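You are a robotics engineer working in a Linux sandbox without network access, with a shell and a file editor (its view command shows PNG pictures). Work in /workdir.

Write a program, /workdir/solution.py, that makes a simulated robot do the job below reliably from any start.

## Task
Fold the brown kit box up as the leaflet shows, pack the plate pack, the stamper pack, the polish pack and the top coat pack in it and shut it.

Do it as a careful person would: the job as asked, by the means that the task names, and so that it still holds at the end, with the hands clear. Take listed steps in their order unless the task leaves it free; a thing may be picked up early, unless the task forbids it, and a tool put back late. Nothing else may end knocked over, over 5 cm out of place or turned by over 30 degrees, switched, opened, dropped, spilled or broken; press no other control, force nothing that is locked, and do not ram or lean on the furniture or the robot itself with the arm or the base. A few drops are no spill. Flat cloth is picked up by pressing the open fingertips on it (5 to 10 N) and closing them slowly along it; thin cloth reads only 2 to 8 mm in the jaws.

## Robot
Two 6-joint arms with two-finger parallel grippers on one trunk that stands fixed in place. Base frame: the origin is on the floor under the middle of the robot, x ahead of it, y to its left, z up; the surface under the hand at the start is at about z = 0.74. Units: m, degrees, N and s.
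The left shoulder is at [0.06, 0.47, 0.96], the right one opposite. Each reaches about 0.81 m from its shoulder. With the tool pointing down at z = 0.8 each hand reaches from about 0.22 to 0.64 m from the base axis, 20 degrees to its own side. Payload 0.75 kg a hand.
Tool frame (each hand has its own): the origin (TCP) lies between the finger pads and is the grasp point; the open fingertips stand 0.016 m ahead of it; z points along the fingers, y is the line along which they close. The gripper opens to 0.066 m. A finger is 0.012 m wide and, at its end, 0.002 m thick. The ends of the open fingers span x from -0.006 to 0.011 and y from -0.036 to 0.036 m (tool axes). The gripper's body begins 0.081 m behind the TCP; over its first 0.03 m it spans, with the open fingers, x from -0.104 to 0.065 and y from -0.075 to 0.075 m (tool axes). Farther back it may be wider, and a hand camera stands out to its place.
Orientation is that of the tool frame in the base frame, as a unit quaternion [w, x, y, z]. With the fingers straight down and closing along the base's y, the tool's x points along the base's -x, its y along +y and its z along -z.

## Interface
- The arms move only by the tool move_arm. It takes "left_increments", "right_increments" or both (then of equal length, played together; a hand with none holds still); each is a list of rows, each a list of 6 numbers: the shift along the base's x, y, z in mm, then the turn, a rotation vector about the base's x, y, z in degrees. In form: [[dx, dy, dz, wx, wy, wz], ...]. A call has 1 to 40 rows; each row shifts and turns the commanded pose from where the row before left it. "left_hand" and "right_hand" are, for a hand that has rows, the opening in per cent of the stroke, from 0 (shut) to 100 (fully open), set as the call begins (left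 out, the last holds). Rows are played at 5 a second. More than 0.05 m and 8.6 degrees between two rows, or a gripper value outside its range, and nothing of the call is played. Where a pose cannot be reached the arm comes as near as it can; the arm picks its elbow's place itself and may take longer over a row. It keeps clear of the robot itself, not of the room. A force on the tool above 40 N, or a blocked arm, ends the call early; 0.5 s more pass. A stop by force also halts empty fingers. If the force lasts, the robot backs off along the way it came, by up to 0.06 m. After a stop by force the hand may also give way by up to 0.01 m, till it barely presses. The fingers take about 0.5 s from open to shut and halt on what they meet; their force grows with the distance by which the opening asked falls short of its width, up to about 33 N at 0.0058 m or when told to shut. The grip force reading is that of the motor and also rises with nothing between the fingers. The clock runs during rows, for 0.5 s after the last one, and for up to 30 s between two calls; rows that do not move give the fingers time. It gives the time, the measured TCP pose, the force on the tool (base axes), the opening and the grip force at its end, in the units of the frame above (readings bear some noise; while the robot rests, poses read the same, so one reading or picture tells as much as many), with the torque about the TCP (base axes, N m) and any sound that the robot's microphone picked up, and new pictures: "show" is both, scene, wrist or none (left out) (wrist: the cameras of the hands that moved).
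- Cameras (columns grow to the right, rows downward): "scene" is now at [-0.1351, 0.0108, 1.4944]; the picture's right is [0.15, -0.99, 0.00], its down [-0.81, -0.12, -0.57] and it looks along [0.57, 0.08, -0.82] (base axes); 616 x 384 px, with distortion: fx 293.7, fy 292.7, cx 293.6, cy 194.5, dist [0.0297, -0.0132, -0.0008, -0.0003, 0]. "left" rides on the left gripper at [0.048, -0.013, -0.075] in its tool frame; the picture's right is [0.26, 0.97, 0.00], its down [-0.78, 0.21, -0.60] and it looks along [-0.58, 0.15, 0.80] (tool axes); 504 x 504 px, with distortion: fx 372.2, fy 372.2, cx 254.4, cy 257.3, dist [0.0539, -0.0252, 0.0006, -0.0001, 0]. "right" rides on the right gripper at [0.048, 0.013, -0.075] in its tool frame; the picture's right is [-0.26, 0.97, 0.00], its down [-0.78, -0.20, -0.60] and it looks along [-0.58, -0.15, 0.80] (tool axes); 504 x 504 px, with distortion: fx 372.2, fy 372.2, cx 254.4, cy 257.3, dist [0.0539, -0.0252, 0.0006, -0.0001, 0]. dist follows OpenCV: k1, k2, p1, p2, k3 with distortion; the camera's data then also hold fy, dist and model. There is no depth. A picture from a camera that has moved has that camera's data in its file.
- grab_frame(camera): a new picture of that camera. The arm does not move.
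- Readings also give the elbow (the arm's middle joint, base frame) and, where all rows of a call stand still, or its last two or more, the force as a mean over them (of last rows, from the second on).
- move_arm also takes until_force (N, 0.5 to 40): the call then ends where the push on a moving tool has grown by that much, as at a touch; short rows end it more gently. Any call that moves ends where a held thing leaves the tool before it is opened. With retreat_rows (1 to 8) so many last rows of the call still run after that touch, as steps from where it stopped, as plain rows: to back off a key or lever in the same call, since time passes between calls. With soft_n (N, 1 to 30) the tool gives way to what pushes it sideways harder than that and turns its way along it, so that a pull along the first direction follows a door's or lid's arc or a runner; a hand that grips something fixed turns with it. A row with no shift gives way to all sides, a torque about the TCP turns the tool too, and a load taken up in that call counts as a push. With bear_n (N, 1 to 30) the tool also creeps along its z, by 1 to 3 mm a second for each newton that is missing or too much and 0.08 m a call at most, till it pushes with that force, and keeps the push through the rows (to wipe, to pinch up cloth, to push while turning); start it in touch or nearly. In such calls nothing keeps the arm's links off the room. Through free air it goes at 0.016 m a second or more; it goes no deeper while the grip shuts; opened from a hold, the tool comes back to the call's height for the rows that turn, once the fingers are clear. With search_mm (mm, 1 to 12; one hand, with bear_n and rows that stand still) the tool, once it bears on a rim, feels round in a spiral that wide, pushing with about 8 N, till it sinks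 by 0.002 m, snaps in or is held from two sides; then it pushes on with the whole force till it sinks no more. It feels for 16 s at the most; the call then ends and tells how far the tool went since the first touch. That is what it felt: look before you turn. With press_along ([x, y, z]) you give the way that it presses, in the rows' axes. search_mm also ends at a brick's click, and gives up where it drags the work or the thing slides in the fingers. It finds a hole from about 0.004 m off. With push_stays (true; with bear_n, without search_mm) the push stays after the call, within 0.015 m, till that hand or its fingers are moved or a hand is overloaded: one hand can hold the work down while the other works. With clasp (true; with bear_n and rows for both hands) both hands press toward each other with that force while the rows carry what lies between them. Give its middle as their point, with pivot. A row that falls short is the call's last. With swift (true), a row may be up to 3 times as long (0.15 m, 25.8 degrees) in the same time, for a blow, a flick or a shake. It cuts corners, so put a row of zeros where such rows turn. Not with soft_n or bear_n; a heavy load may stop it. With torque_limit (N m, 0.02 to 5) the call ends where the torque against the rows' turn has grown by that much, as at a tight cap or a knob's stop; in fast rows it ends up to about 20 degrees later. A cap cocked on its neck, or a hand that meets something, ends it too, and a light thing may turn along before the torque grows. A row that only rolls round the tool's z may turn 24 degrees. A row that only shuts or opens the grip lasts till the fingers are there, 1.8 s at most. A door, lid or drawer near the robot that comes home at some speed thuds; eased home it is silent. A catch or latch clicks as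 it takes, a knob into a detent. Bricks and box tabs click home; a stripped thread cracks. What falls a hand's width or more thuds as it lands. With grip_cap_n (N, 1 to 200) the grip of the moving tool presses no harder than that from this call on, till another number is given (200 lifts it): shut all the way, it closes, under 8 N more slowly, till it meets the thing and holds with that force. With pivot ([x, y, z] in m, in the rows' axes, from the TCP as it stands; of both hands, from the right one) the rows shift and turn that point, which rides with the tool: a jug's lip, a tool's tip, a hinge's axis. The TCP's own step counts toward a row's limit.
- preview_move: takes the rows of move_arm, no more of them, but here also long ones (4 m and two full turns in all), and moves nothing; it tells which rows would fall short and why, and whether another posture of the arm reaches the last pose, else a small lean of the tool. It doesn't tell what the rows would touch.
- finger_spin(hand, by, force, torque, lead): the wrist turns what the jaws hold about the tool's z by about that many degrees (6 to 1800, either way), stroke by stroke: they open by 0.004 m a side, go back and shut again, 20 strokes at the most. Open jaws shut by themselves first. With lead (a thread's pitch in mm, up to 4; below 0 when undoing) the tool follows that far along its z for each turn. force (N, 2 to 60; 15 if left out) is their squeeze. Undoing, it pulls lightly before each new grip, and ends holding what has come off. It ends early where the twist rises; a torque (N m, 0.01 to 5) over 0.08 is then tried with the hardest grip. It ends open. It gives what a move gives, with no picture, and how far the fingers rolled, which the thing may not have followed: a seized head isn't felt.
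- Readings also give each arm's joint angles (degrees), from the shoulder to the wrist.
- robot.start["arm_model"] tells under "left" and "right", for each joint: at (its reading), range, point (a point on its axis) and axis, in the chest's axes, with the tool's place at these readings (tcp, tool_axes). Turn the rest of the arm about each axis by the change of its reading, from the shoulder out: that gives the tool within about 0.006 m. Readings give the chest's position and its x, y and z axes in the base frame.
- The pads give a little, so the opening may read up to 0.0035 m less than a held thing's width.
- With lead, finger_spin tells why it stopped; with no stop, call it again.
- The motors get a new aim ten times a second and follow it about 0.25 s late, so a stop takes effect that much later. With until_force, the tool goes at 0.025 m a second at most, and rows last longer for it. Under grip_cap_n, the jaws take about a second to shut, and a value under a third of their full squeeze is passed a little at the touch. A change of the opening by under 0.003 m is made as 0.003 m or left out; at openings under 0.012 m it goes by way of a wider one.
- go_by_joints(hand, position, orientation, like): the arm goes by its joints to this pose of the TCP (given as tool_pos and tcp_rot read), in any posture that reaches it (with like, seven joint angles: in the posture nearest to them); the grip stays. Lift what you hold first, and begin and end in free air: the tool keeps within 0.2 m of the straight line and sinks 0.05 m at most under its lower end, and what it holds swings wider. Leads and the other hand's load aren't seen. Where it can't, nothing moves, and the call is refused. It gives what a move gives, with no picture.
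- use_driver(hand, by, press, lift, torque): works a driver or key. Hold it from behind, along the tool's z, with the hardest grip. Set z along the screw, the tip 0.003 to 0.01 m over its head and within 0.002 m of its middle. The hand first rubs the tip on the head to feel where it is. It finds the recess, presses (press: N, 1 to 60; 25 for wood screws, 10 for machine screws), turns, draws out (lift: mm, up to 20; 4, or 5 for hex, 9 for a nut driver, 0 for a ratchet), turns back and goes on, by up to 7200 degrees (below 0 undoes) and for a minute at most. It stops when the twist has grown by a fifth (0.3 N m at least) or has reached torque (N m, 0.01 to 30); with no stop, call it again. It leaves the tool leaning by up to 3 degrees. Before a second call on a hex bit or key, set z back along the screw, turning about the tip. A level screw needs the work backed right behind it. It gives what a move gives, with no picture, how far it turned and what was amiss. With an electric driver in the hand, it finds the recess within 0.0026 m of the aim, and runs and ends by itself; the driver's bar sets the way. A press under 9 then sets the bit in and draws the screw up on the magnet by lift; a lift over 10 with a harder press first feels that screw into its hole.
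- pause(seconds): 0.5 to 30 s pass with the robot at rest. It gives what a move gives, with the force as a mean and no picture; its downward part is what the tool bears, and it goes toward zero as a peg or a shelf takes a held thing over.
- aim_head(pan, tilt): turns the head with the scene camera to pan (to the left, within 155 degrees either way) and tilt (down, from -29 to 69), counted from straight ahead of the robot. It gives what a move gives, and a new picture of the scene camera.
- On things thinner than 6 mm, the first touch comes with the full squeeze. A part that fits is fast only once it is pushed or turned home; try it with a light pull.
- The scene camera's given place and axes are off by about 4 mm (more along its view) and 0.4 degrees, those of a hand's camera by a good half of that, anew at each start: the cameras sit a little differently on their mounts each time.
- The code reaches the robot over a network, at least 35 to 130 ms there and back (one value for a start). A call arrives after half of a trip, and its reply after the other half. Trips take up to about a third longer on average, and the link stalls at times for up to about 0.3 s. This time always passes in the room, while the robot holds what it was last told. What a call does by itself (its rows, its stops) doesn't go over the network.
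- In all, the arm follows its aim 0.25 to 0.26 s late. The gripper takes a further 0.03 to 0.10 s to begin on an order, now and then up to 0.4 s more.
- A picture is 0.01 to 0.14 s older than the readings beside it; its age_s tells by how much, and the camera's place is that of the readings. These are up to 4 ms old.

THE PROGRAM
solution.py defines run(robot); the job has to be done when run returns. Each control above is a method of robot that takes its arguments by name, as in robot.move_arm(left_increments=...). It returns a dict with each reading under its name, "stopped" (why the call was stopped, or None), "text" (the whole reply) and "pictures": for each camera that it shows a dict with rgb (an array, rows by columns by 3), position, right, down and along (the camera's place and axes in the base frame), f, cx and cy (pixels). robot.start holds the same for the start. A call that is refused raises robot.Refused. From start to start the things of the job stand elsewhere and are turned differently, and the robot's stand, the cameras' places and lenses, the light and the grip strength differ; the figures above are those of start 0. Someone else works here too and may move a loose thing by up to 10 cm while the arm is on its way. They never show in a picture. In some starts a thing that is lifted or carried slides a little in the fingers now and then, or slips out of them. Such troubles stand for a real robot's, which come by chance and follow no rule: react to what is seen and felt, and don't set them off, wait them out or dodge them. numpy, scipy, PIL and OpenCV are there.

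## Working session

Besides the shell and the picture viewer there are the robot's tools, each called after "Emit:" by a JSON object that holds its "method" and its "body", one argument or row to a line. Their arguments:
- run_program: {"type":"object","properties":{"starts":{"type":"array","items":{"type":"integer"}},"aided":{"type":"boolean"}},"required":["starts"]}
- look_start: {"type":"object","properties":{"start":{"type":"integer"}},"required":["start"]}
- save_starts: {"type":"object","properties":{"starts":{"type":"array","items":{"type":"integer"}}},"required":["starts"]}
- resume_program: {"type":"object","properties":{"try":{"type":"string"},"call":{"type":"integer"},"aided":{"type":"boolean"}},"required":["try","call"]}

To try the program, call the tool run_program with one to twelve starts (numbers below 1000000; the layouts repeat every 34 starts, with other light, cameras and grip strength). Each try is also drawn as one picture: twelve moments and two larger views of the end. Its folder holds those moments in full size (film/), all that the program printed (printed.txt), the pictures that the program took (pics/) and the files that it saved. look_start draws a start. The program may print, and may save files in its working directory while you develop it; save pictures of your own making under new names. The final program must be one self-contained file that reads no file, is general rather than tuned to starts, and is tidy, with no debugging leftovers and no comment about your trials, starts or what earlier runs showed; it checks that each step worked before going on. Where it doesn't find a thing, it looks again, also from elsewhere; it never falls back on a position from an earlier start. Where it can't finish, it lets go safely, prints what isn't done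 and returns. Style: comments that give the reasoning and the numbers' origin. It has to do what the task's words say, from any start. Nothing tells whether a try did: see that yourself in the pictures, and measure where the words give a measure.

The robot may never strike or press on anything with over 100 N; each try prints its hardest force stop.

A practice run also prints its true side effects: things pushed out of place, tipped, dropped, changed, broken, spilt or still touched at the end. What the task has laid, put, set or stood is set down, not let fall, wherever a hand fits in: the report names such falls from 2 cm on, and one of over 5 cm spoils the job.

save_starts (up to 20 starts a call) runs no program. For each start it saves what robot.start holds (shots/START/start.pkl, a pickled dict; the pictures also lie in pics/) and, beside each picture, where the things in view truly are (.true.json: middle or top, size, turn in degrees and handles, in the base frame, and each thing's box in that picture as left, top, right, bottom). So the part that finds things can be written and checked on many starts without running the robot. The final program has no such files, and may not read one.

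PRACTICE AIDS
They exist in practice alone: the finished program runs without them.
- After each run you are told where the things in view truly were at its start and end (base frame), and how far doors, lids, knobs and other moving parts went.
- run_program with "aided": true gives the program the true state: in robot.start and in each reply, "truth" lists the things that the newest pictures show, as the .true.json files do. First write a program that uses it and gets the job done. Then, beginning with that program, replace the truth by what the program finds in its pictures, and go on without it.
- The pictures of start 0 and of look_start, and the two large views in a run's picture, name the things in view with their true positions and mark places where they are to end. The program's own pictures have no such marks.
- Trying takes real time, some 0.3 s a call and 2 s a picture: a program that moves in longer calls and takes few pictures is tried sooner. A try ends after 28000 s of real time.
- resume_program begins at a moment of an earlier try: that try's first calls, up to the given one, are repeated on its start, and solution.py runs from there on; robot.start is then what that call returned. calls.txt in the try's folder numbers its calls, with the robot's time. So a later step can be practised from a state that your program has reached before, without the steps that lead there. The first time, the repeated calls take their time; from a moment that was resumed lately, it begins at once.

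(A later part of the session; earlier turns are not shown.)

```bash
cd /workdir; ls; wc -l src/*.py; cat final.sh b.sh
```

```text
__pycache__
b.sh
dry.py
e.sh
final.sh
fit1.py
geo.py
lib.py
lint.py
mont.py
mos.py
o.sh
old
ortho.py
p1.py
p2.py
p3.py
p4.py
p5.py
pics
poses.pkl
reg.py
reg2.py
reg3.py
runs
sh.py
shots
solution.py
src
src_083
start0
sub.py
t1.py
t10.py
t11.py
t12.py
t13.py
t14.py
t15.py
t16.py
t17.py
t18.py
t2.py
t20.py
t21.py
t22.py
t23.py
t24.py
t25.py
t26.py
t27.py
t28.py
t29.py
t3.py
t30.py
t31.py
t32.py
t33.py
t34.py
t35.py
t4.py
t5.py
t6.py
t7.py
t8.py
t9.py
top.py
top2.py
tr.py
v
   104 src/1kin.py
   219 src/2mot.py
    80 src/3box.py
   355 src/4see.py
   428 src/5hand.py
   346 src/6fold.py
   311 src/7pack.py
    68 src/8truth.py
    17 src/9a.py
     6 src/9b.py
    21 src/9c.py
    38 src/9d.py
    16 src/9e.py
    15 src/9f.py
    29 src/9g.py
    14 src/9g0.py
    19 src/9h.py
    20 src/9i.py
     9 src/9p.py
    43 src/e1.py
    46 src/e2.py
    52 src/e3.py
    53 src/e4.py
    21 src/e5.py
    32 src/kin0.py
    85 src/mot0.py
   234 src/old5hand.py
   170 src/old6fold.py
   264 src/old6fold2.py
    45 src/old7pack.py
    82 src/old8truth.py
    67 src/vis0.py
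  3309 total
# sh final.sh : the tidy build
cat src/1kin.py src/2mot.py src/3box.py src/4see.py src/5hand.py src/6fold.py src/7pack.py src/9a.py | grep -v '#D$' > solution.py
python3 -m py_compile solution.py; wc -l solution.py
# sh b.sh main.py [state.pkl]
cat src/1kin.py src/2mot.py src/3box.py src/4see.py src/5hand.py src/6fold.py src/7pack.py src/8truth.py $1 > solution.py
if [ -n "$2" ]; then python3 -c "
import pickle,base64,zlib,sys
b=open('$2','rb').read(); print('BLOB=',base64.b64encode(zlib.compress(b)),file=open('solution.py','a')); print('resume at call',pickle.loads(b)['calls'])"; fi
python3 -m py_compile solution.py
```

```bash
cd /workdir; cat src/7pack.py
```

```text
# ---------------------------------------------------------------- packing and shutting
GRIP = 9        # N on a pack, which is a light carton
ASIDE = 0.54    # m to the side, past the reach of the flat blank and of the fingers at its ends
# Each pack's place in the box: mm ahead of its middle, mm to the robot's left, and its turn.
# This leaves room for the fingers between the packs, and for wings and flap along the walls.
BERTHS = {'plate': (0, -34, 0), 'stamper': (-46, 39, 90), 'polish': (46, 43, 90), 'top coat': (0, 43, 90)}
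# The fingertips' mm over a pack and back from it, for a look from the hand's camera.
HIGH_VIEWS, LOW_VIEWS = ((110, 70), (140, 15), (120, 120)), ((65, 25), (75, 5), (70, 50))


class Job(Folding):
    def spot_pack(self, name, hand=None):
        """The pack's x, y, yaw and lift if a camera has the whole of it in view, else None."""
        camera = hand.name if hand else 'scene'
        LAST['at'] = self.rig.calls + 1  #D
        return find_pack(self.survey.view(camera, self.rig.picture(camera))[0], self.white[camera], name)

    def locate(self, name):
        """Look for a pack from the head, then with a hand's camera where its colour shows, and at last all over the table."""
        where = self.spot_pack(name)
        if where is None:
            view = self.survey.view('scene', self.rig.picture('scene'))[0]
            pixels = pack_pixels(view, self.white['scene'], name)
            if len(pixels):
                glimpse = np.r_[patch_place(view, pixels)[0], 0, 0]
                where = self.look_over(self.hand_at(glimpse), name, glimpse, HIGH_VIEWS)
                self.park(self.hand_at(glimpse))
        for hand in (self.F, self.L):
            if where is None:
                for x, y in ((0.36, 0.1), (0.3, 0.28), (0.5, 0.28), (0.5, 0.5), (0.3, 0.5)):
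                    self.rig.swing({hand: (np.array([x, y * hand.side, 0.96]), turn(V * rad(20)) @ DOWN)}, rest=2)
                    where = self.spot_pack(name, hand)
                    if where is not None:
                        break
                self.park(hand)
        if where is None:
            raise Stuck('the %s pack is not in sight' % name)
        return where

    def over(self, hand, where, height, back=0):
        """The fingertips so many mm over a pack's place and back toward the camera's side, closing across the pack."""
        place, lengthwise = np.r_[where[:2], TABLE + where[3] + height / 1000], turn(Z * where[2]) @ U
        away = (place - shoulder(hand.side)) * [1, 1, 0]
        lengthwise *= -np.sign(lengthwise @ away)
        place = place + lengthwise * back / 1000
        # Pointing straight down, the tool reaches 0.57 m from the shoulder; beyond that it has to lean.
        lean = np.arcsin(np.clip((norm((place - shoulder(hand.side))[:2]) - 0.565) / 0.216, 0, 0.7))
        return place, frame(leaning(unit(away), deg(lean)), lengthwise)

    def hand_at(self, where):
        return self.rig.hands['left' if where[1] > 0 else 'right']

    def look_over(self, hand, name, where, views):
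        """A pack's place from the first of some views by a hand's camera in which the fingers hide none of it."""
        self.use(hand)
        for height, back in views:
            self.approach(hand, within_reach(hand, *self.over(hand, where, height, back)), STROKE, height=height)
            seen = self.spot_pack(name, hand)
            if seen is not None:
                return seen
        return None

    def draw_near(self, hand, name, where):
        """Slide a pack toward the shoulder under the shut fingertips, till the hand can point straight down at it."""
        origin, height = shoulder(hand.side)[:2], PACKS[name][0][2]
        away = where[:2] - origin
        start, *way = (np.r_[origin + unit(away) * far, np.arctan2(away[1], away[0]), where[3]]
                       for far in np.linspace(min(norm(away), 0.725), 0.53, 6))
        self.approach(hand, self.over(hand, start, height + 25), 0, height=80)
        if self.feel_down(hand, self.over(hand, start, height), np.arange(-9, 13, 3)):
            height = 1000 * (hand.pose(hand.goal)[0][2] - TABLE - where[3])
            self.rig.move({hand: [self.over(hand, place, height) for place in way]}, speed=0.05, free=False, push={hand: -5 * Z})

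    def pick(self, hand, name, where):
        """Shut the fingers on a pack and give its place; None if it is no longer there, or they meet something."""
        rig, (_, width, height) = self.rig, PACKS[name][0]
        seen = self.look_over(hand, name, where, HIGH_VIEWS)
        # A last look from close by, in case somebody has moved it meanwhile.
        where = None if seen is None else self.look_over(hand, name, seen, LOW_VIEWS)
        if where is None or norm(where[:2] - seen[:2]) > 0.015:
            return None
        where[2] = seen[2]
        # Far out the hand has to lean. Across the pack, that may bring one finger to the table before the other is 5 mm down its side.
        _, across, along = self.over(hand, where, 0)[1][2]
        if abs(across) * (width + 12) > height - 8 or along > -np.cos(rad(30)):
            note(self, 'drawing near')  #D
            self.draw_near(hand, name, where)
            return None
        # By the folded box, its walls and the other packs leave the fingers less room, and may be met higher up.
        spare, descent = (11, 62 - height) if self.box.angle['front'] and abs(where[1]) < ASIDE - 0.1 else (24, 8)
        rig.settle(hand, self.over(hand, where, height + descent), opening={hand: min(STROKE, (width + spare) / 1000)})
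        if self.feel_down(hand, self.over(hand, where, height), np.arange(14, -descent, -4)[::-1]):
            # Well below the pack's top, what the fingers meet is the table that it lies on.
            note(self, 'blocked %.1f' % (self.tip(hand)[2] - 1000 * where[3] - height))  #D
            if self.tip(hand)[2] > 1000 * where[3] + height - 6:
                return None
            place, axes = hand.pose(hand.goal)
            rig.move({hand: [(np.r_[place[:2], hand.pose()[0][2] + 0.002], axes)]}, speed=0.03, free=False)
        rig.play({hand: [hand.goal]}, free=False, opening={hand: 0}, rest=7, grip_cap_n=GRIP)
        return where

    def carry(self, name, where, goal, clearance):
        """Move a pack, its underside so many mm over the table; whether it stayed in the fingers till it was down."""
        rig, (_, width, height) = self.rig, PACKS[name][0]
        hand = self.hand_at(where)

        def holds():
            if abs(hand.gap * 1000 - width) > 4: print('    gap', name, round(hand.gap * 1000, 1))  #D
            return abs(hand.gap * 1000 - width) < 7

        def bring(place):
            rig.settle(hand, self.over(hand, place, height - 14 + clearance), speed=0.12, spin=50)
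            if place is goal:
                self.expect_box()
            if holds():
                # It may have slid down in the fingers, so the last 9 mm are felt for.
                rig.move({hand: [self.over(hand, place, height)]}, speed=0.08)
                self.feel_down(hand, self.over(hand, place, height - 14), np.arange(-9, 7, 3))
            return holds()

        where, arrived = self.pick(hand, name, where), False
        if where is not None:
            try:
                rig.laden = True
                if holds():
                    self.lift(hand, height=height - 14 + clearance)
                    arrived = bring(goal)
            except Stuck:
                print('    carry:', str(sys.exc_info()[1])[:80], self.rig.calls)  #D
                if holds():
                    bring(where)
                    raise
            finally:
                rig.laden = False
                rig.play({hand: [hand.goal]}, free=False, opening={hand: min(STROKE, hand.gap + 0.009)}, rest=2, grip_cap_n=200)
        self.park(hand)
        return arrived

    def clear_table(self):
        """Set the packs aside by the table's ends, since the box needs the room, and some lie on it."""
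        for _ in range(12):
            places = {name: self.locate(name) for name in PACKS}
            inmost = {name: np.abs(pack_corners(name, *where)[:, 1]).min() for name, where in places.items()}
            name = min(inmost, key=inmost.get)
            if inmost[name] > ASIDE - 0.06:
                self.find_box()
                return
            where = places.pop(name)
            spots = [np.array([x, np.sign(where[1]) * ASIDE, 0, 0]) for x in np.arange(max(0.33, self.edge + 0.09), 0.6, 0.02)]
            self.carry(name, where, max(spots, key=lambda spot: min(
                0.14, *(norm((spot - other)[:2]) for other in places.values()))), 38)
        raise Stuck('the %s pack could not be set aside' % name)

    def lies_well(self, name, where):
        """Whether a pack is clear of the plate pack, of the wings at 87 mm and of the flap, whose edge swings in to about 80."""
        u, v, _ = self.box.local(pack_corners(name, *where)).T
        if where[3] or np.abs(u).max() > 85 or not -80 < v.min() < v.max() < 94:
            return False
        plate = self.box.local(pack_corners('plate', *self.locate('plate')))[:, 1]
        return name == 'plate' or v.min() > plate.max() or v.max() < plate.min()

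    def pack(self, name):
        """Put a pack in its place. One that slips from the fingers is taken up again and set down, wherever it has fallen."""
        box, (u, y, yaw), set_down = self.box, BERTHS[name], True
        for _ in range(6):
            self.find_box()
            where = self.locate(name)
            if _: peek(self, 'packed %s %s %s' % (name, true_pack(self, name), box.local(np.r_[where[:2], 0])[:2]))  #D
            if set_down and self.lies_well(name, where):
                return
            # All lie 4 mm toward the back wall, since the front wall is the thicker and takes the flap.
            set_down = self.carry(name, where, np.r_[box.world((u, y * box.mirror + 4, 0))[:2], box.yaw + rad(yaw), 0], 72)
        raise Stuck('the %s pack would not go in' % name)

    def centre_tray(self):
        """The tray goes to the middle, where both hands reach into it pointing down."""
        self.hold_floor((max(0.36, self.edge + 0.085), 0.0))
        self.park(self.F, self.L)

    def pack_all(self):
        """The second round only looks whether each pack still lies there."""
        for name in 2 * list(PACKS):
            self.pack(name)

    def crease_lid(self):
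        """Bent by its flap, the lid stays up far enough for the fingers to get under it."""
        L, box, rig = self.L, self.box, self.rig
        place, axes = self.on_flap(0, box.angle['lid'], 70)
        self.approach(L, (place - 0.04 * axes[:, 2], axes), 0.04)
        rig.move({L: [(place, axes)]}, speed=0.05, free=False)
        if not self.pinch(L):
            raise Stuck('the flap is not between the fingers')
        # A push toward the crease keeps the back wall on the table.
        for lids in ((10, 20), (30, 40, 48)):
            rig.move({L: [self.on_flap(0, lid, 70 - 0.15 * lid) for lid in lids]}, speed=0.1, free=False,
                     push={L: box.axes @ fold(V, lids[1]) @ -V})
        peek(self, 'creased')  #D
        rig.wait(CREEP_TIME)
        rig.move({L: [self.on_flap(0, lid, 68) for lid in (38, 28, 17)]}, speed=0.1, free=False)
        self.release(L, 0.04)
        rig.move({L: [(L.pose(L.goal)[0] + 0.05 * Z, L.pose(L.goal)[1])]}, speed=0.1, free=False)

    def raise_lid(self):
        """Shut fingers get under the lid's end, and push the back wall upright."""
        L, box, rig = self.L, self.box, self.rig
        behind = self.edge_poses((0, 96), -V, U, 0, -U)
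        # Leaning far back, the hand is 15 mm clear of the flap as that swings over.
        self.hold_wall(33)
        self.moving = carried_by('back')  #D
        # A lid that has fallen back only part of the way stands where the hand would look from.
        if box.angle['back'] < 10:
            self.look_from_end(L)
        self.use(L)
        for tries_left in (2, 1, 0):
            self.approach(L, behind(-280, 150, 20), 0, height=150)
            if self.measure('lid', np.arange(0, 50, 4)) > 9:
                break
            if not tries_left:
                raise Stuck('the lid does not stay up')
            self.crease_lid()
        rig.move({L: [behind(-262, 20, 48)]}, speed=0.1)
        # Until the back wall stands, a lid bent by over 45 degrees would run its wings into the ears.
        # So the fingers slide down it as they push, which leaves its crease the shorter lever.
        rig.move({L: [self.on_lid(*step) for step in ((0, 6, 168, 50), (0, 18, 168, 60), (8, 24, 166, 68), (20, 28, 160, 68),
                                                      (32, 32, 145, 68), (45, 32, 105, 68), (58, 32, 60, 68), (72, 32, 30, 68))]},
                 speed=0.06, free=False)
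        box.angle['lid'] = 38.0
        if self.measure('back', np.arange(0, 95, 5)) < 45:
            raise Stuck('the lid did not come up')
        rig.move({L: [self.on_lid(86, 32, 24, 68), self.on_lid(86, 32, 28, 36)]}, speed=0.04, free=False)

    def take_corner(self):
        """One finger goes behind the back wall and the other holds the lid about two thirds down."""
        L, rig = self.L, self.rig
        behind = self.edge_poses((0, 96), -V, U, 0, -U)
        self.use(L, STROKE, V, behind(0, 0, 36)[1])
        if not self.pins:
            self.approach(L, behind(-40, 80, 36), STROKE)
        # The wall follows the lid back, so the leading finger stays far enough ahead for the other to pass it by 15 mm.
        rig.move({L: [behind(-22, 62, 36), behind(-22, 42, 38)]}, speed=0.04, free=False, opening={L: STROKE})
        peek(self, 'passed %s' % self.tip(L))  #D
        if self.tip(L)[2] > 52:
            raise Stuck('the finger did not get behind the back wall')
        rig.move({L: [behind(-18, 25, 45)]}, speed=0.04, free=False, rest=0)
        rig.move({L: [behind(-2, 25, 45)]}, speed=0.02, free=False, push={L: -Z})
        peek(self, 'corner %s' % self.tip(L))  #D

    def tuck_flap(self):
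        """One finger takes the lid down by its end, the other bends the flap in past the front wall."""
        F, L, box, rig = self.F, self.L, self.box, self.rig
        at = self.edge_poses((0, 0), V, U, 0, -U)

        def go(v, z, lean, gap, force=0.0, down=0.0):
            """By the upper fingertip's place; gives how far that stays above it. The pushes make up for the arms' give."""
            middle = np.array([v, z]) - gap / 2 * np.array([np.cos(rad(lean)), np.sin(rad(lean))])
            rig.move({F: [at(*middle, lean)], L: [L.pose(L.goal)]}, speed=0.04, free=False, opening={F: (gap - 2) / 1000},
                     push={F: box.axes @ V * force - down * Z, L: box.axes @ V * -0.7 * force - Z})
            if z in (113, 100, 79, 66, 53): peek(self, 'at %d %d %s' % (v, z, self.tip(F)[1:] - middle))  #D
            return self.tip(F)[2] - middle[1]

        if self.pins.pop(F.name, None):
            rig.move({F: [(box.world(point), F.pose(F.goal)[1]) for point in ((0, -100, 66), (0, -150, 80))]}, speed=0.06, free=False)
        self.use(F)
        self.approach(F, at(-56, 178, 12), STROKE, height=178)
        go(-22, 152, 12, 66)
        go(-34, 133, 12, 66)
        go(-46, 113, 12, 66)
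        go(-52, 112, 19, 42, 0.3)
        go(-42, 100, 28, 40, 1.5)
        go(-45, 79, 30, 40, 1.5, 1)
        # The lower finger stays on the flap till its edge is deep inside. On the wall top, it would stop the lid 22 mm higher.
        if go(-48, 66, 12, 39, 1.0, 2.5) > 12:
            raise Stuck('the flap does not go in')
        go(-47, 62, 5, 66, down=2.5)
        go(-45, 53, 5, 66, down=2.5)
        rig.wait(CREEP_TIME)
        rig.move({F: [at(-78, 70, 5)], L: [(L.pose(L.goal)[0] + box.axes @ V * 0.015 + 0.01 * Z, L.pose(L.goal)[1])]},
                 speed=0.04, free=False)
        self.park(F, L)

    def shut(self):
        box = self.box
        # Left alone, the lid lies open, hangs back or has fallen forward against the creases' spring, or is shut.
        self.shapes = [{'back': back, 'lid': lid} for back, lid in ((0, 2), (0, 18), (12, 24), (24, 27), (36, 29), (48, 33),
                                                                    (62, 38), (76, 44), (86, 50), (86, 65), (89, 90))]
        self.find_box()
        if box.angle['lid'] < 75:
            if box.angle['back'] < 70:
                self.raise_lid()
            self.take_corner()
            self.tuck_flap()
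            self.rig.wait(10)
            self.find_box()
        if box.angle['lid'] < 75:
            raise Stuck('the lid sprang open again')

    def attempt(self, step):
        """After a mishap the hands go clear, the box is looked for anew and the step begins again."""
        for tries_left in (3, 2, 1, 0):
            try:
                if tries_left < 3 and self.box:
                    self.find_box(turns=39)
                return step()
            except Stuck as trouble:
                print('STUCK', trouble); peek(self, 'stuck'); self.rig.picture('left'); self.rig.picture('right')  #D
                self.let_go()
                if not tries_left:
                    raise
                print('Trying again, since %s.' % trouble)
```

```bash
cd /workdir; cat src/1kin.py src/2mot.py src/3box.py
```

```text
"""Fold the kit box as its leaflet shows, put the four packs in it and shut it.

The arms are soft and read some degrees off, so the program keeps its own model of each
arm and of the box, and corrects both by laying the box's outline on the pictures and by
touch. Small forces are ordered through the joints' stiffness, since they drown in the
readings' friction.

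The packs are first set aside to make room. One hand then holds the box while the other
folds sides, front ears, front wall, wall top, inner wall, back ears, back wall, wings and
flap, in the leaflet's order. The packs go in, and the lid is shut with wings and flap inside.
Each step is checked by a picture or by the fingers, and is begun again if it has failed.
"""
import copy
import re
from functools import partial

import cv2
import numpy as np
from scipy.linalg import block_diag
from scipy.ndimage import map_coordinates
from scipy.optimize import least_squares
from scipy.spatial import ConvexHull
from scipy.spatial.transform import Rotation

rad, deg, norm = np.radians, np.degrees, np.linalg.norm
U, V, Z = np.eye(3)
TABLE = 0.74
SIDE = {'left': 1.0, 'right': -1.0}


def turn(vector):
    return Rotation.from_rotvec(vector).as_matrix()


def turn_between(start, end):
    return Rotation.from_matrix(end @ start.T).as_rotvec()


def unit(vector):
    return np.asarray(vector, float) / norm(vector)


def frame(along, camera_side):
    """Tool axes with the fingers along one direction and the camera toward another."""
    z = unit(along)
    x = unit(camera_side - z * (camera_side @ z))
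    return np.c_[x, np.cross(z, x), z]


# ---------------------------------------------------------------- arm geometry
# Link lengths and joint ranges are those of robot.start['arm_model'].
UPPER_ARM = np.array([0.05955, 0, 0.3])
FOREARM, WRIST_TO_TCP = 0.3, 0.1998
LINK_TO_TOOL = turn(V * np.pi / 2)
# The joints' ranges less a margin, which also keeps off the stretched elbow
# and the straight wrist, where the robot's own solver would leave our path.
LOWEST, HIGHEST = rad([-170, -100, 24, -170, 10, -172]), rad([170, 68, 175, 170, 124, 172])


def shoulder(side):
    return np.array([0.06, 0.47 * side, 0.96])


def chain(side, q):
    """TCP place and axes, and each joint's place and axis."""
    waist = turn(Z * -side * q[0])
    upper = waist @ turn(V * q[1])
    fore = upper @ turn(V * (q[2] - np.pi / 2))
    rolled = fore @ turn(U * -side * q[3])
    bent = rolled @ turn(V * q[4])
    top = shoulder(side)
    elbow = top + upper @ UPPER_ARM
    wrist = elbow + fore[:, 0] * FOREARM
    axes = [-side * Z, waist[:, 1], waist[:, 1], -side * fore[:, 0], rolled[:, 1], -side * bent[:, 0]]
    return (wrist + bent[:, 0] * WRIST_TO_TCP, bent @ turn(U * -side * q[5]) @ LINK_TO_TOOL,
            np.array([top, top, elbow, wrist, wrist, wrist]), np.array(axes))


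def forward(side, q):
    return chain(side, q)[:2]


def jacobian(side, q, spot=np.zeros(3)):
    """Turn (rows 0-2) and shift (rows 3-5) of a spot on the tool for each joint."""
    place, axes, points, lines = chain(side, q)
    return np.vstack([lines.T, np.cross(lines, place + axes @ spot - points).T])


def inverse(side, place, axes):
    """Joint angles with the elbow up and the wrist bent down; None if out of reach."""
    to_wrist = place - axes[:, 2] * WRIST_TO_TCP - shoulder(side)
    span, upper = norm(to_wrist), norm(UPPER_ARM)
    if not 0.1 < span < upper + FOREARM:
        return None
    crank = np.arctan2(UPPER_ARM[0], UPPER_ARM[2])
    heading = np.arctan2(to_wrist[1], to_wrist[0])
    lean = (np.arctan2(norm(to_wrist[:2]), to_wrist[2]) - crank
            - np.arccos((upper ** 2 + span ** 2 - FOREARM ** 2) / (2 * upper * span)))
    bend = np.pi + crank - np.arccos((upper ** 2 + FOREARM ** 2 - span ** 2) / (2 * upper * FOREARM))
    rest = (turn(Z * heading) @ turn(V * (lean + bend - np.pi / 2))).T @ axes @ LINK_TO_TOOL.T
    return np.array([-side * heading, lean, bend, -side * np.arctan2(rest[1, 0], -rest[2, 0]),
                     np.arccos(np.clip(rest[0, 0], -1, 1)), -side * np.arctan2(rest[0, 1], rest[0, 2])])


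# ---------------------------------------------------------------- motion
# The joints are springs (N m/rad, from torque readings against deflection)
# with a dead band of friction, and they hang below their command.
STIFFNESS = np.array([43, 265, 227, 10.4, 37.1, 10.4])
STROKE = 0.066
FINGERTIP = np.array([0.0025, 0, 0.016])
ROW_TIME, ROW_SHIFT, ROW_TURN, ROWS_A_CALL = 0.2, 0.048, rad(8.4), 40


class Stuck(Exception):
    """The job cannot go on."""


class Hand:
    """One arm. Its joints truly stand at their readings plus `offset`."""

    def __init__(self, name, reply):
        self.name, self.side = name, SIDE[name]
        self.offset = np.zeros(6)
        self.shift = np.zeros(3)        # of the arm's base
        self.mount = np.zeros(3)        # of its camera, in tool axes
        self.sag = np.zeros(6)          # what the joints hang by beyond `hanging`
        self.heading = np.zeros(6)      # which side of its dead band each joint is on
        self.push, self.give = np.zeros(3), np.zeros(6)
        self.spot = FINGERTIP           # the point of the tool that paths are given for
        self.read(reply)
        self.goal = self.q.copy()
        self.order = self.q - self.hanging(self.q)
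        # At the start the command stands a centimetre above the tool, straight down.
        self.command = (np.array(reply[name + '_tool_pos']) + 0.01 * Z, frame(-Z, -U))

    def read(self, reply):
        """The joint readings are rounded; the finer tool pose sharpens them."""
        rounded = rad(np.delete(reply[self.name + '_joint angles'], 2))
        axes = Rotation.from_quat(np.roll(reply[self.name + '_tcp_rot'], -1)).as_matrix()
        place, seen = forward(self.side, rounded)
        noise = np.repeat([0.002, 0.0001], 3)
        error = np.r_[turn_between(seen, axes), reply[self.name + '_tool_pos'] - place] / noise
        slope = jacobian(self.side, rounded) / noise[:, None]
        self.q = rounded + np.linalg.solve(slope.T @ slope + np.eye(6) / 0.0006 ** 2, slope.T @ error)
        self.gap = reply[self.name + '_finger_gap']
        self.force, self.torque = np.array([reply[self.name + '_contact_force'], reply[self.name + '_wrist_torque']])

    def reach(self, q):
        return norm((chain(self.side, q)[2][3] - shoulder(self.side))[:2])

    def hanging(self, q):
        """Sag and friction are fits of the readings against the commands, by how far out the wrist stands."""
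        return self.sag + rad([0, 3.2 * self.reach(q) - 0.1, 0.85 - 1.2 * self.reach(q), 0, 0, 0])

    def dead_band(self, q):
        return rad([0.2, 0.14 + 1.3 * self.reach(q), 0.55, 0, 0, 0])

    def pose(self, q=None):
        place, axes = forward(self.side, (self.q if q is None else q) + self.offset)
        return place + self.shift + axes @ self.spot, axes

    def joints_for(self, place, axes):
        q = inverse(self.side, place - self.shift - axes @ self.spot, axes)
        if q is None:
            return None
        # Near the end of its range the wrist's roll may fall some degrees short, which does no harm.
        allowed = np.clip(q - self.offset, LOWEST, HIGHEST)
        return allowed if np.all(np.abs(allowed + self.offset - q) < rad([0.1] * 5 + [8])) else None

    def give_way(self, waist=False):
        """Let the soft joints stay as they are bent, so that across the fingers the spot exerts just the push."""
        bent = self.q - self.goal
        self.give = np.array([bent[0] if waist else self.give[0], 0, 0, bent[3], bent[4], 0])

    def command_for(self, q, push):
        """The pose to order so that the joints come to q and the spot exerts `push`."""
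        self.heading = np.clip(self.heading + (q - self.goal) / rad(0.08), -1, 1)
        self.goal = q
        load = jacobian(self.side, q + self.offset, self.spot)[3:].T @ push / STIFFNESS
        self.order = q + self.dead_band(q) * self.heading - self.hanging(q) + load + self.give
        return forward(self.side, self.order)


def rows_between(start, end, shift, angle):
    return max(1, int(np.ceil(max(norm(end[0] - start[0]) / shift, norm(turn_between(start[1], end[1])) / angle))))


def between(start, end, share):
    return start[0] + (end[0] - start[0]) * share, turn(turn_between(start[1], end[1]) * share) @ start[1]


class Rig:
    """Both arms, moved along paths of true poses."""

    def __init__(self, robot):
        self.robot = robot
        self.hands = {name: Hand(name, robot.start) for name in SIDE}
        self.laden = False      # whether a hand carries a pack
        self.calls = 0  #D

    def take(self, reply):
        self.calls += 1  #D
        self.reply = reply
        for hand in self.hands.values():
            hand.read(reply)
        log_reply(self, reply)  #D
        return reply

    def picture(self, camera):
        self.calls += 1  #D
        reply = self.robot.grab_frame(camera=camera)
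        log_truth(reply)  #D
        return reply['pictures'][camera]

    def wait(self, seconds):
        while seconds > 0:
            self.take(self.robot.pause(seconds=float(np.clip(seconds, 0.5, 30))))
            seconds -= 30

    def send(self, orders, options):
        """Turn commanded poses into rows and play them."""
        while orders:
            rows = {hand.name + '_increments': [] for hand in orders[0]}
            for order in orders[:ROWS_A_CALL]:
                for hand, aim in order.items():
                    rows[hand.name + '_increments'].append(list(np.r_[(aim[0] - hand.command[0]) * 1000,
                                                                      deg(turn_between(hand.command[1], aim[1]))]))
                    hand.command = aim
            done = ROWS_A_CALL
            try:
                reply = self.take(self.robot.move_arm(**rows, **options))
                stopped = reply['stopped'] or ('out of reach' if 'out of reach' in reply['text'] else '')
            except self.robot.Refused as refusal:
                stopped = 'refused: %s' % refusal
            if 'left the tool' in stopped and not self.laden:
                # Card that lay against both fingers counts as held, and may well leave one of them.
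                done = int(re.search(r'row (\d+)', stopped).group(1))
                aims = {hand: orders[done - 1].get(hand, hand.command) for hand in self.hands.values()}
                self.rebase()
                self.send([{hand: between(hand.command, aim, share) for hand, aim in aims.items()} for share in (0.5, 1)], {})
            elif stopped:
                self.rebase()
                for hand in self.hands.values():
                    hand.goal, hand.push = hand.q.copy(), np.zeros(3)
                raise Stuck('the arm fell short (%s)' % stopped)
            orders = orders[done:]

    def rebase(self):
        """After a stop the robot has changed both arms' commands; this sets them outright to where they stand."""
        def stops(hand):
            hand.command = place, axes = forward(hand.side, hand.q - hand.hanging(hand.q))
            try:
                return self.take(self.robot.go_by_joints(
                    hand=hand.name, position=list(place), orientation=list(np.roll(Rotation.from_matrix(axes).as_quat(), 1)),
                    like=list(self.reply[hand.name + '_joint angles'])))['stopped']
            except self.robot.Refused:
                # A stop leaves the command close to the reading.
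                hand.command = forward(hand.side, hand.q)
                return None

        for _ in range(3):
            if not any([stops(hand) for hand in self.hands.values()]):
                break

    def play(self, tracks, push=None, opening=None, rest=1, free=True, ramp=3, **options):
        """Play one list of joint angles for each hand, all of one length."""
        before = {hand: (hand.goal, hand.push) for hand in tracks}
        for hand in tracks:
            hand.push = np.array((push or {}).get(hand, np.zeros(3)), float)
            hand.give = hand.give * hand.push.any()
        count, orders = len(next(iter(tracks.values()))), [{hand: hand.command for hand in tracks}]
        for i in range(count):
            share, last = min(1, (i + 1) / min(count, ramp)), orders[-1]
            aims = {hand: hand.command_for(track[i], before[hand][1] * (1 - share) + hand.push * share)
                    for hand, track in tracks.items()}
            parts = max(rows_between(last[hand], aim, ROW_SHIFT, ROW_TURN) for hand, aim in aims.items())
            orders += [{hand: between(last[hand], aim, (k + 1) / parts) for hand, aim in aims.items()}
                       for k in range(parts)]
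        for hand, gap in (opening or {}).items():
            options[hand.name + '_hand'] = float(np.clip(100 * gap / STROKE, 0, 100))
        self.send(orders[1:] + orders[-1:] * rest, options)
        if free:
            for hand in tracks:
                if hand.pose()[0][2] - hand.pose(hand.goal)[0][2] > 0.012:
                    hand.goal = hand.q.copy()
                    raise Stuck('something is in the way of the %s hand' % hand.name)
                moved = np.ptp([before[hand][0], *tracks[hand]], axis=0) > hand.dead_band(hand.q) * 0.7
                # In a stretched arm the misses of shoulder and elbow nearly cancel, so they are only learnt together.
                moved[1:3] |= moved[1:3].any() and hand.q[2] < rad(70)
                hand.sag = hand.sag + 0.6 * moved * (hand.q - hand.goal)

    def move(self, paths, speed=0.1, spin=35, **options):
        """Straight lines through each hand's list of poses, the hands in step."""
        last = {hand: hand.pose(hand.goal) for hand in paths}
        tracks = {hand: [] for hand in paths}
        for i in range(max(map(len, paths.values()))):
            aims = {hand: path[min(i, len(path) - 1)] for hand, path in paths.items()}
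            count = max(rows_between(last[hand], aim, speed * ROW_TIME, rad(spin) * ROW_TIME)
                        for hand, aim in aims.items())
            for hand, aim in aims.items():
                tracks[hand] += [hand.joints_for(*between(last[hand], aim, (k + 1) / count)) for k in range(count)]
                if any(q is None for q in tracks[hand]):
                    raise Stuck('the %s hand cannot reach %s' % (hand.name, aim[0].round(3)))
            last = aims
        self.play(tracks, **options)

    def swing(self, aims, **options):
        """Through free air by the joints, which cannot run into a joint's stop."""
        ends = {hand: hand.joints_for(*aim) for hand, aim in aims.items()}
        for hand, end in ends.items():
            if end is None:
                raise Stuck('the %s hand cannot reach %s' % (hand.name, aims[hand][0].round(3)))
        count = max(max(rows_between(hand.pose(hand.goal), aims[hand], 0.035, rad(7)),
                        int(np.abs(end - hand.goal).max() / rad(7.5))) for hand, end in ends.items())
        self.play({hand: np.linspace(hand.goal, end, count + 1)[1:] for hand, end in ends.items()}, **options)

    def settle(self, hand, pose, within=0.002, **options):
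        """Go to a pose in free air. The joints' friction lets a miss be mended only by coming again."""
        self.move({hand: [pose]}, **options)
        for _ in range(2):
            if norm(hand.pose()[0] - pose[0]) > within:
                self.move({hand: [(pose[0] + 0.008 * Z, pose[1]), pose]}, speed=0.03)

# ---------------------------------------------------------------- the box
# The box's own frame, in mm: u toward the side that is far from the robot, v toward
# the lid, z up, from the middle of the base. It is mirrored with the layout, so
# one set of moves serves whichever way the lid points.
CARD = 1.5


def both_halves(half):
    return half + [(-u, v) for u, v in reversed(half)]


# name: (parent, a point on the crease, direction from the crease out, outline when flat)
# The outlines are measured in rectified pictures of the flat blank.
PANELS = {
    'base': (None, (0, 0), U, both_halves([(91, -94.6), (91, 94.6)])),
    'front': ('base', (0, -94.6), -V, both_halves([(93, -94.6), (93, -146.7)])),
    'top': ('front', (0, -146.7), -V, both_halves([(89.3, -146.7), (89.3, -151.4)])),
    'inner': ('top', (0, -151.4), -V, both_halves([(89.3, -151.4), (86.3, -201)])),
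    'back': ('base', (0, 94.6), V, both_halves([(91, 94.6), (91, 146.7)])),
    'lid': ('back', (0, 146.7), V, both_halves([(87.5, 146.7), (87.5, 328.7)])),
    'flap': ('lid', (0, 328.7), V, both_halves([(85, 328.7), (72, 373)])),
}
for _end, _sign in (('far', 1), ('near', -1)):
    for _name, _parent, _crease, _out, _outline in (
            ('side', 'base', (91, 0), U, [(91, -92.1), (143.2, -92.1), (143.2, 92.1), (91, 92.1)]),
            ('front ear', _end + ' side', (117, -92.1), -V,
             [(93.5, -92.1), (93.5, -151), (132, -151), (141.7, -131), (141.7, -92.1)]),
            ('back ear', _end + ' side', (117, 92.1), V,
             [(93.5, 92.1), (93.5, 148), (132, 148), (141.7, 129), (141.7, 92.1)]),
            ('wing', 'lid', (87.5, 240), U,
             [(87.5, 151.5), (103, 157), (117, 173), (130, 200), (130, 308), (87.5, 325.4)])):
        PANELS[_end + ' ' + _name] = (_parent, (_sign * _crease[0], _crease[1]), _out * [_sign, 1, 1],
                                      [(_sign * u, v) for u, v in _outline])


def fold(out, angle):
    """The turn that lifts the direction `out` toward z by an angle in degrees."""
    return (np.eye(3) + np.sin(rad(angle)) * (np.outer(Z, out) - np.outer(out, Z))
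            + (np.cos(rad(angle)) - 1) * (np.outer(out, out) + np.outer(Z, Z)))


class Box:
    def __init__(self, x, y, yaw, mirror):
        """yaw turns the robot's x into u; mirror is +1 with the lid to the left."""
        self.x, self.y, self.yaw, self.mirror = x, y, yaw, mirror
        self.angle = {name: 0.0 for name in PANELS if name != 'base'}

    @property
    def axes(self):
        return turn(Z * self.yaw) * [1, self.mirror, 1]

    def world(self, point):
        return np.asarray(point) / 1000 @ self.axes.T + [self.x, self.y, TABLE]

    def local(self, place):
        return (place - [self.x, self.y, TABLE]) @ self.axes * 1000

    def pose(self, point, along, camera_side):
        return self.world(point), frame(self.axes @ along, self.axes @ camera_side)

    def placing(self, name, angles=None):
        """Matrix and shift that carry a panel from its flat place to where it is now."""
        parent, crease, out, _ = PANELS[name]
        if parent is None:
            return np.eye(3), np.zeros(3)
        matrix, shift = self.placing(parent, angles)
        own = fold(out, (angles or {}).get(name, self.angle[name]))
        crease = np.r_[crease, CARD / 2]
        return matrix @ own, shift + matrix @ (crease - own @ crease)

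    def on(self, name, flat, angles=None):
        matrix, shift = self.placing(name, angles)
        return np.asarray(flat) @ matrix.T + shift


def carried_by(name):
    """A panel and all that hang on it."""
    return [name] + [panel for child in PANELS if PANELS[child][0] == name for panel in carried_by(child)]
```

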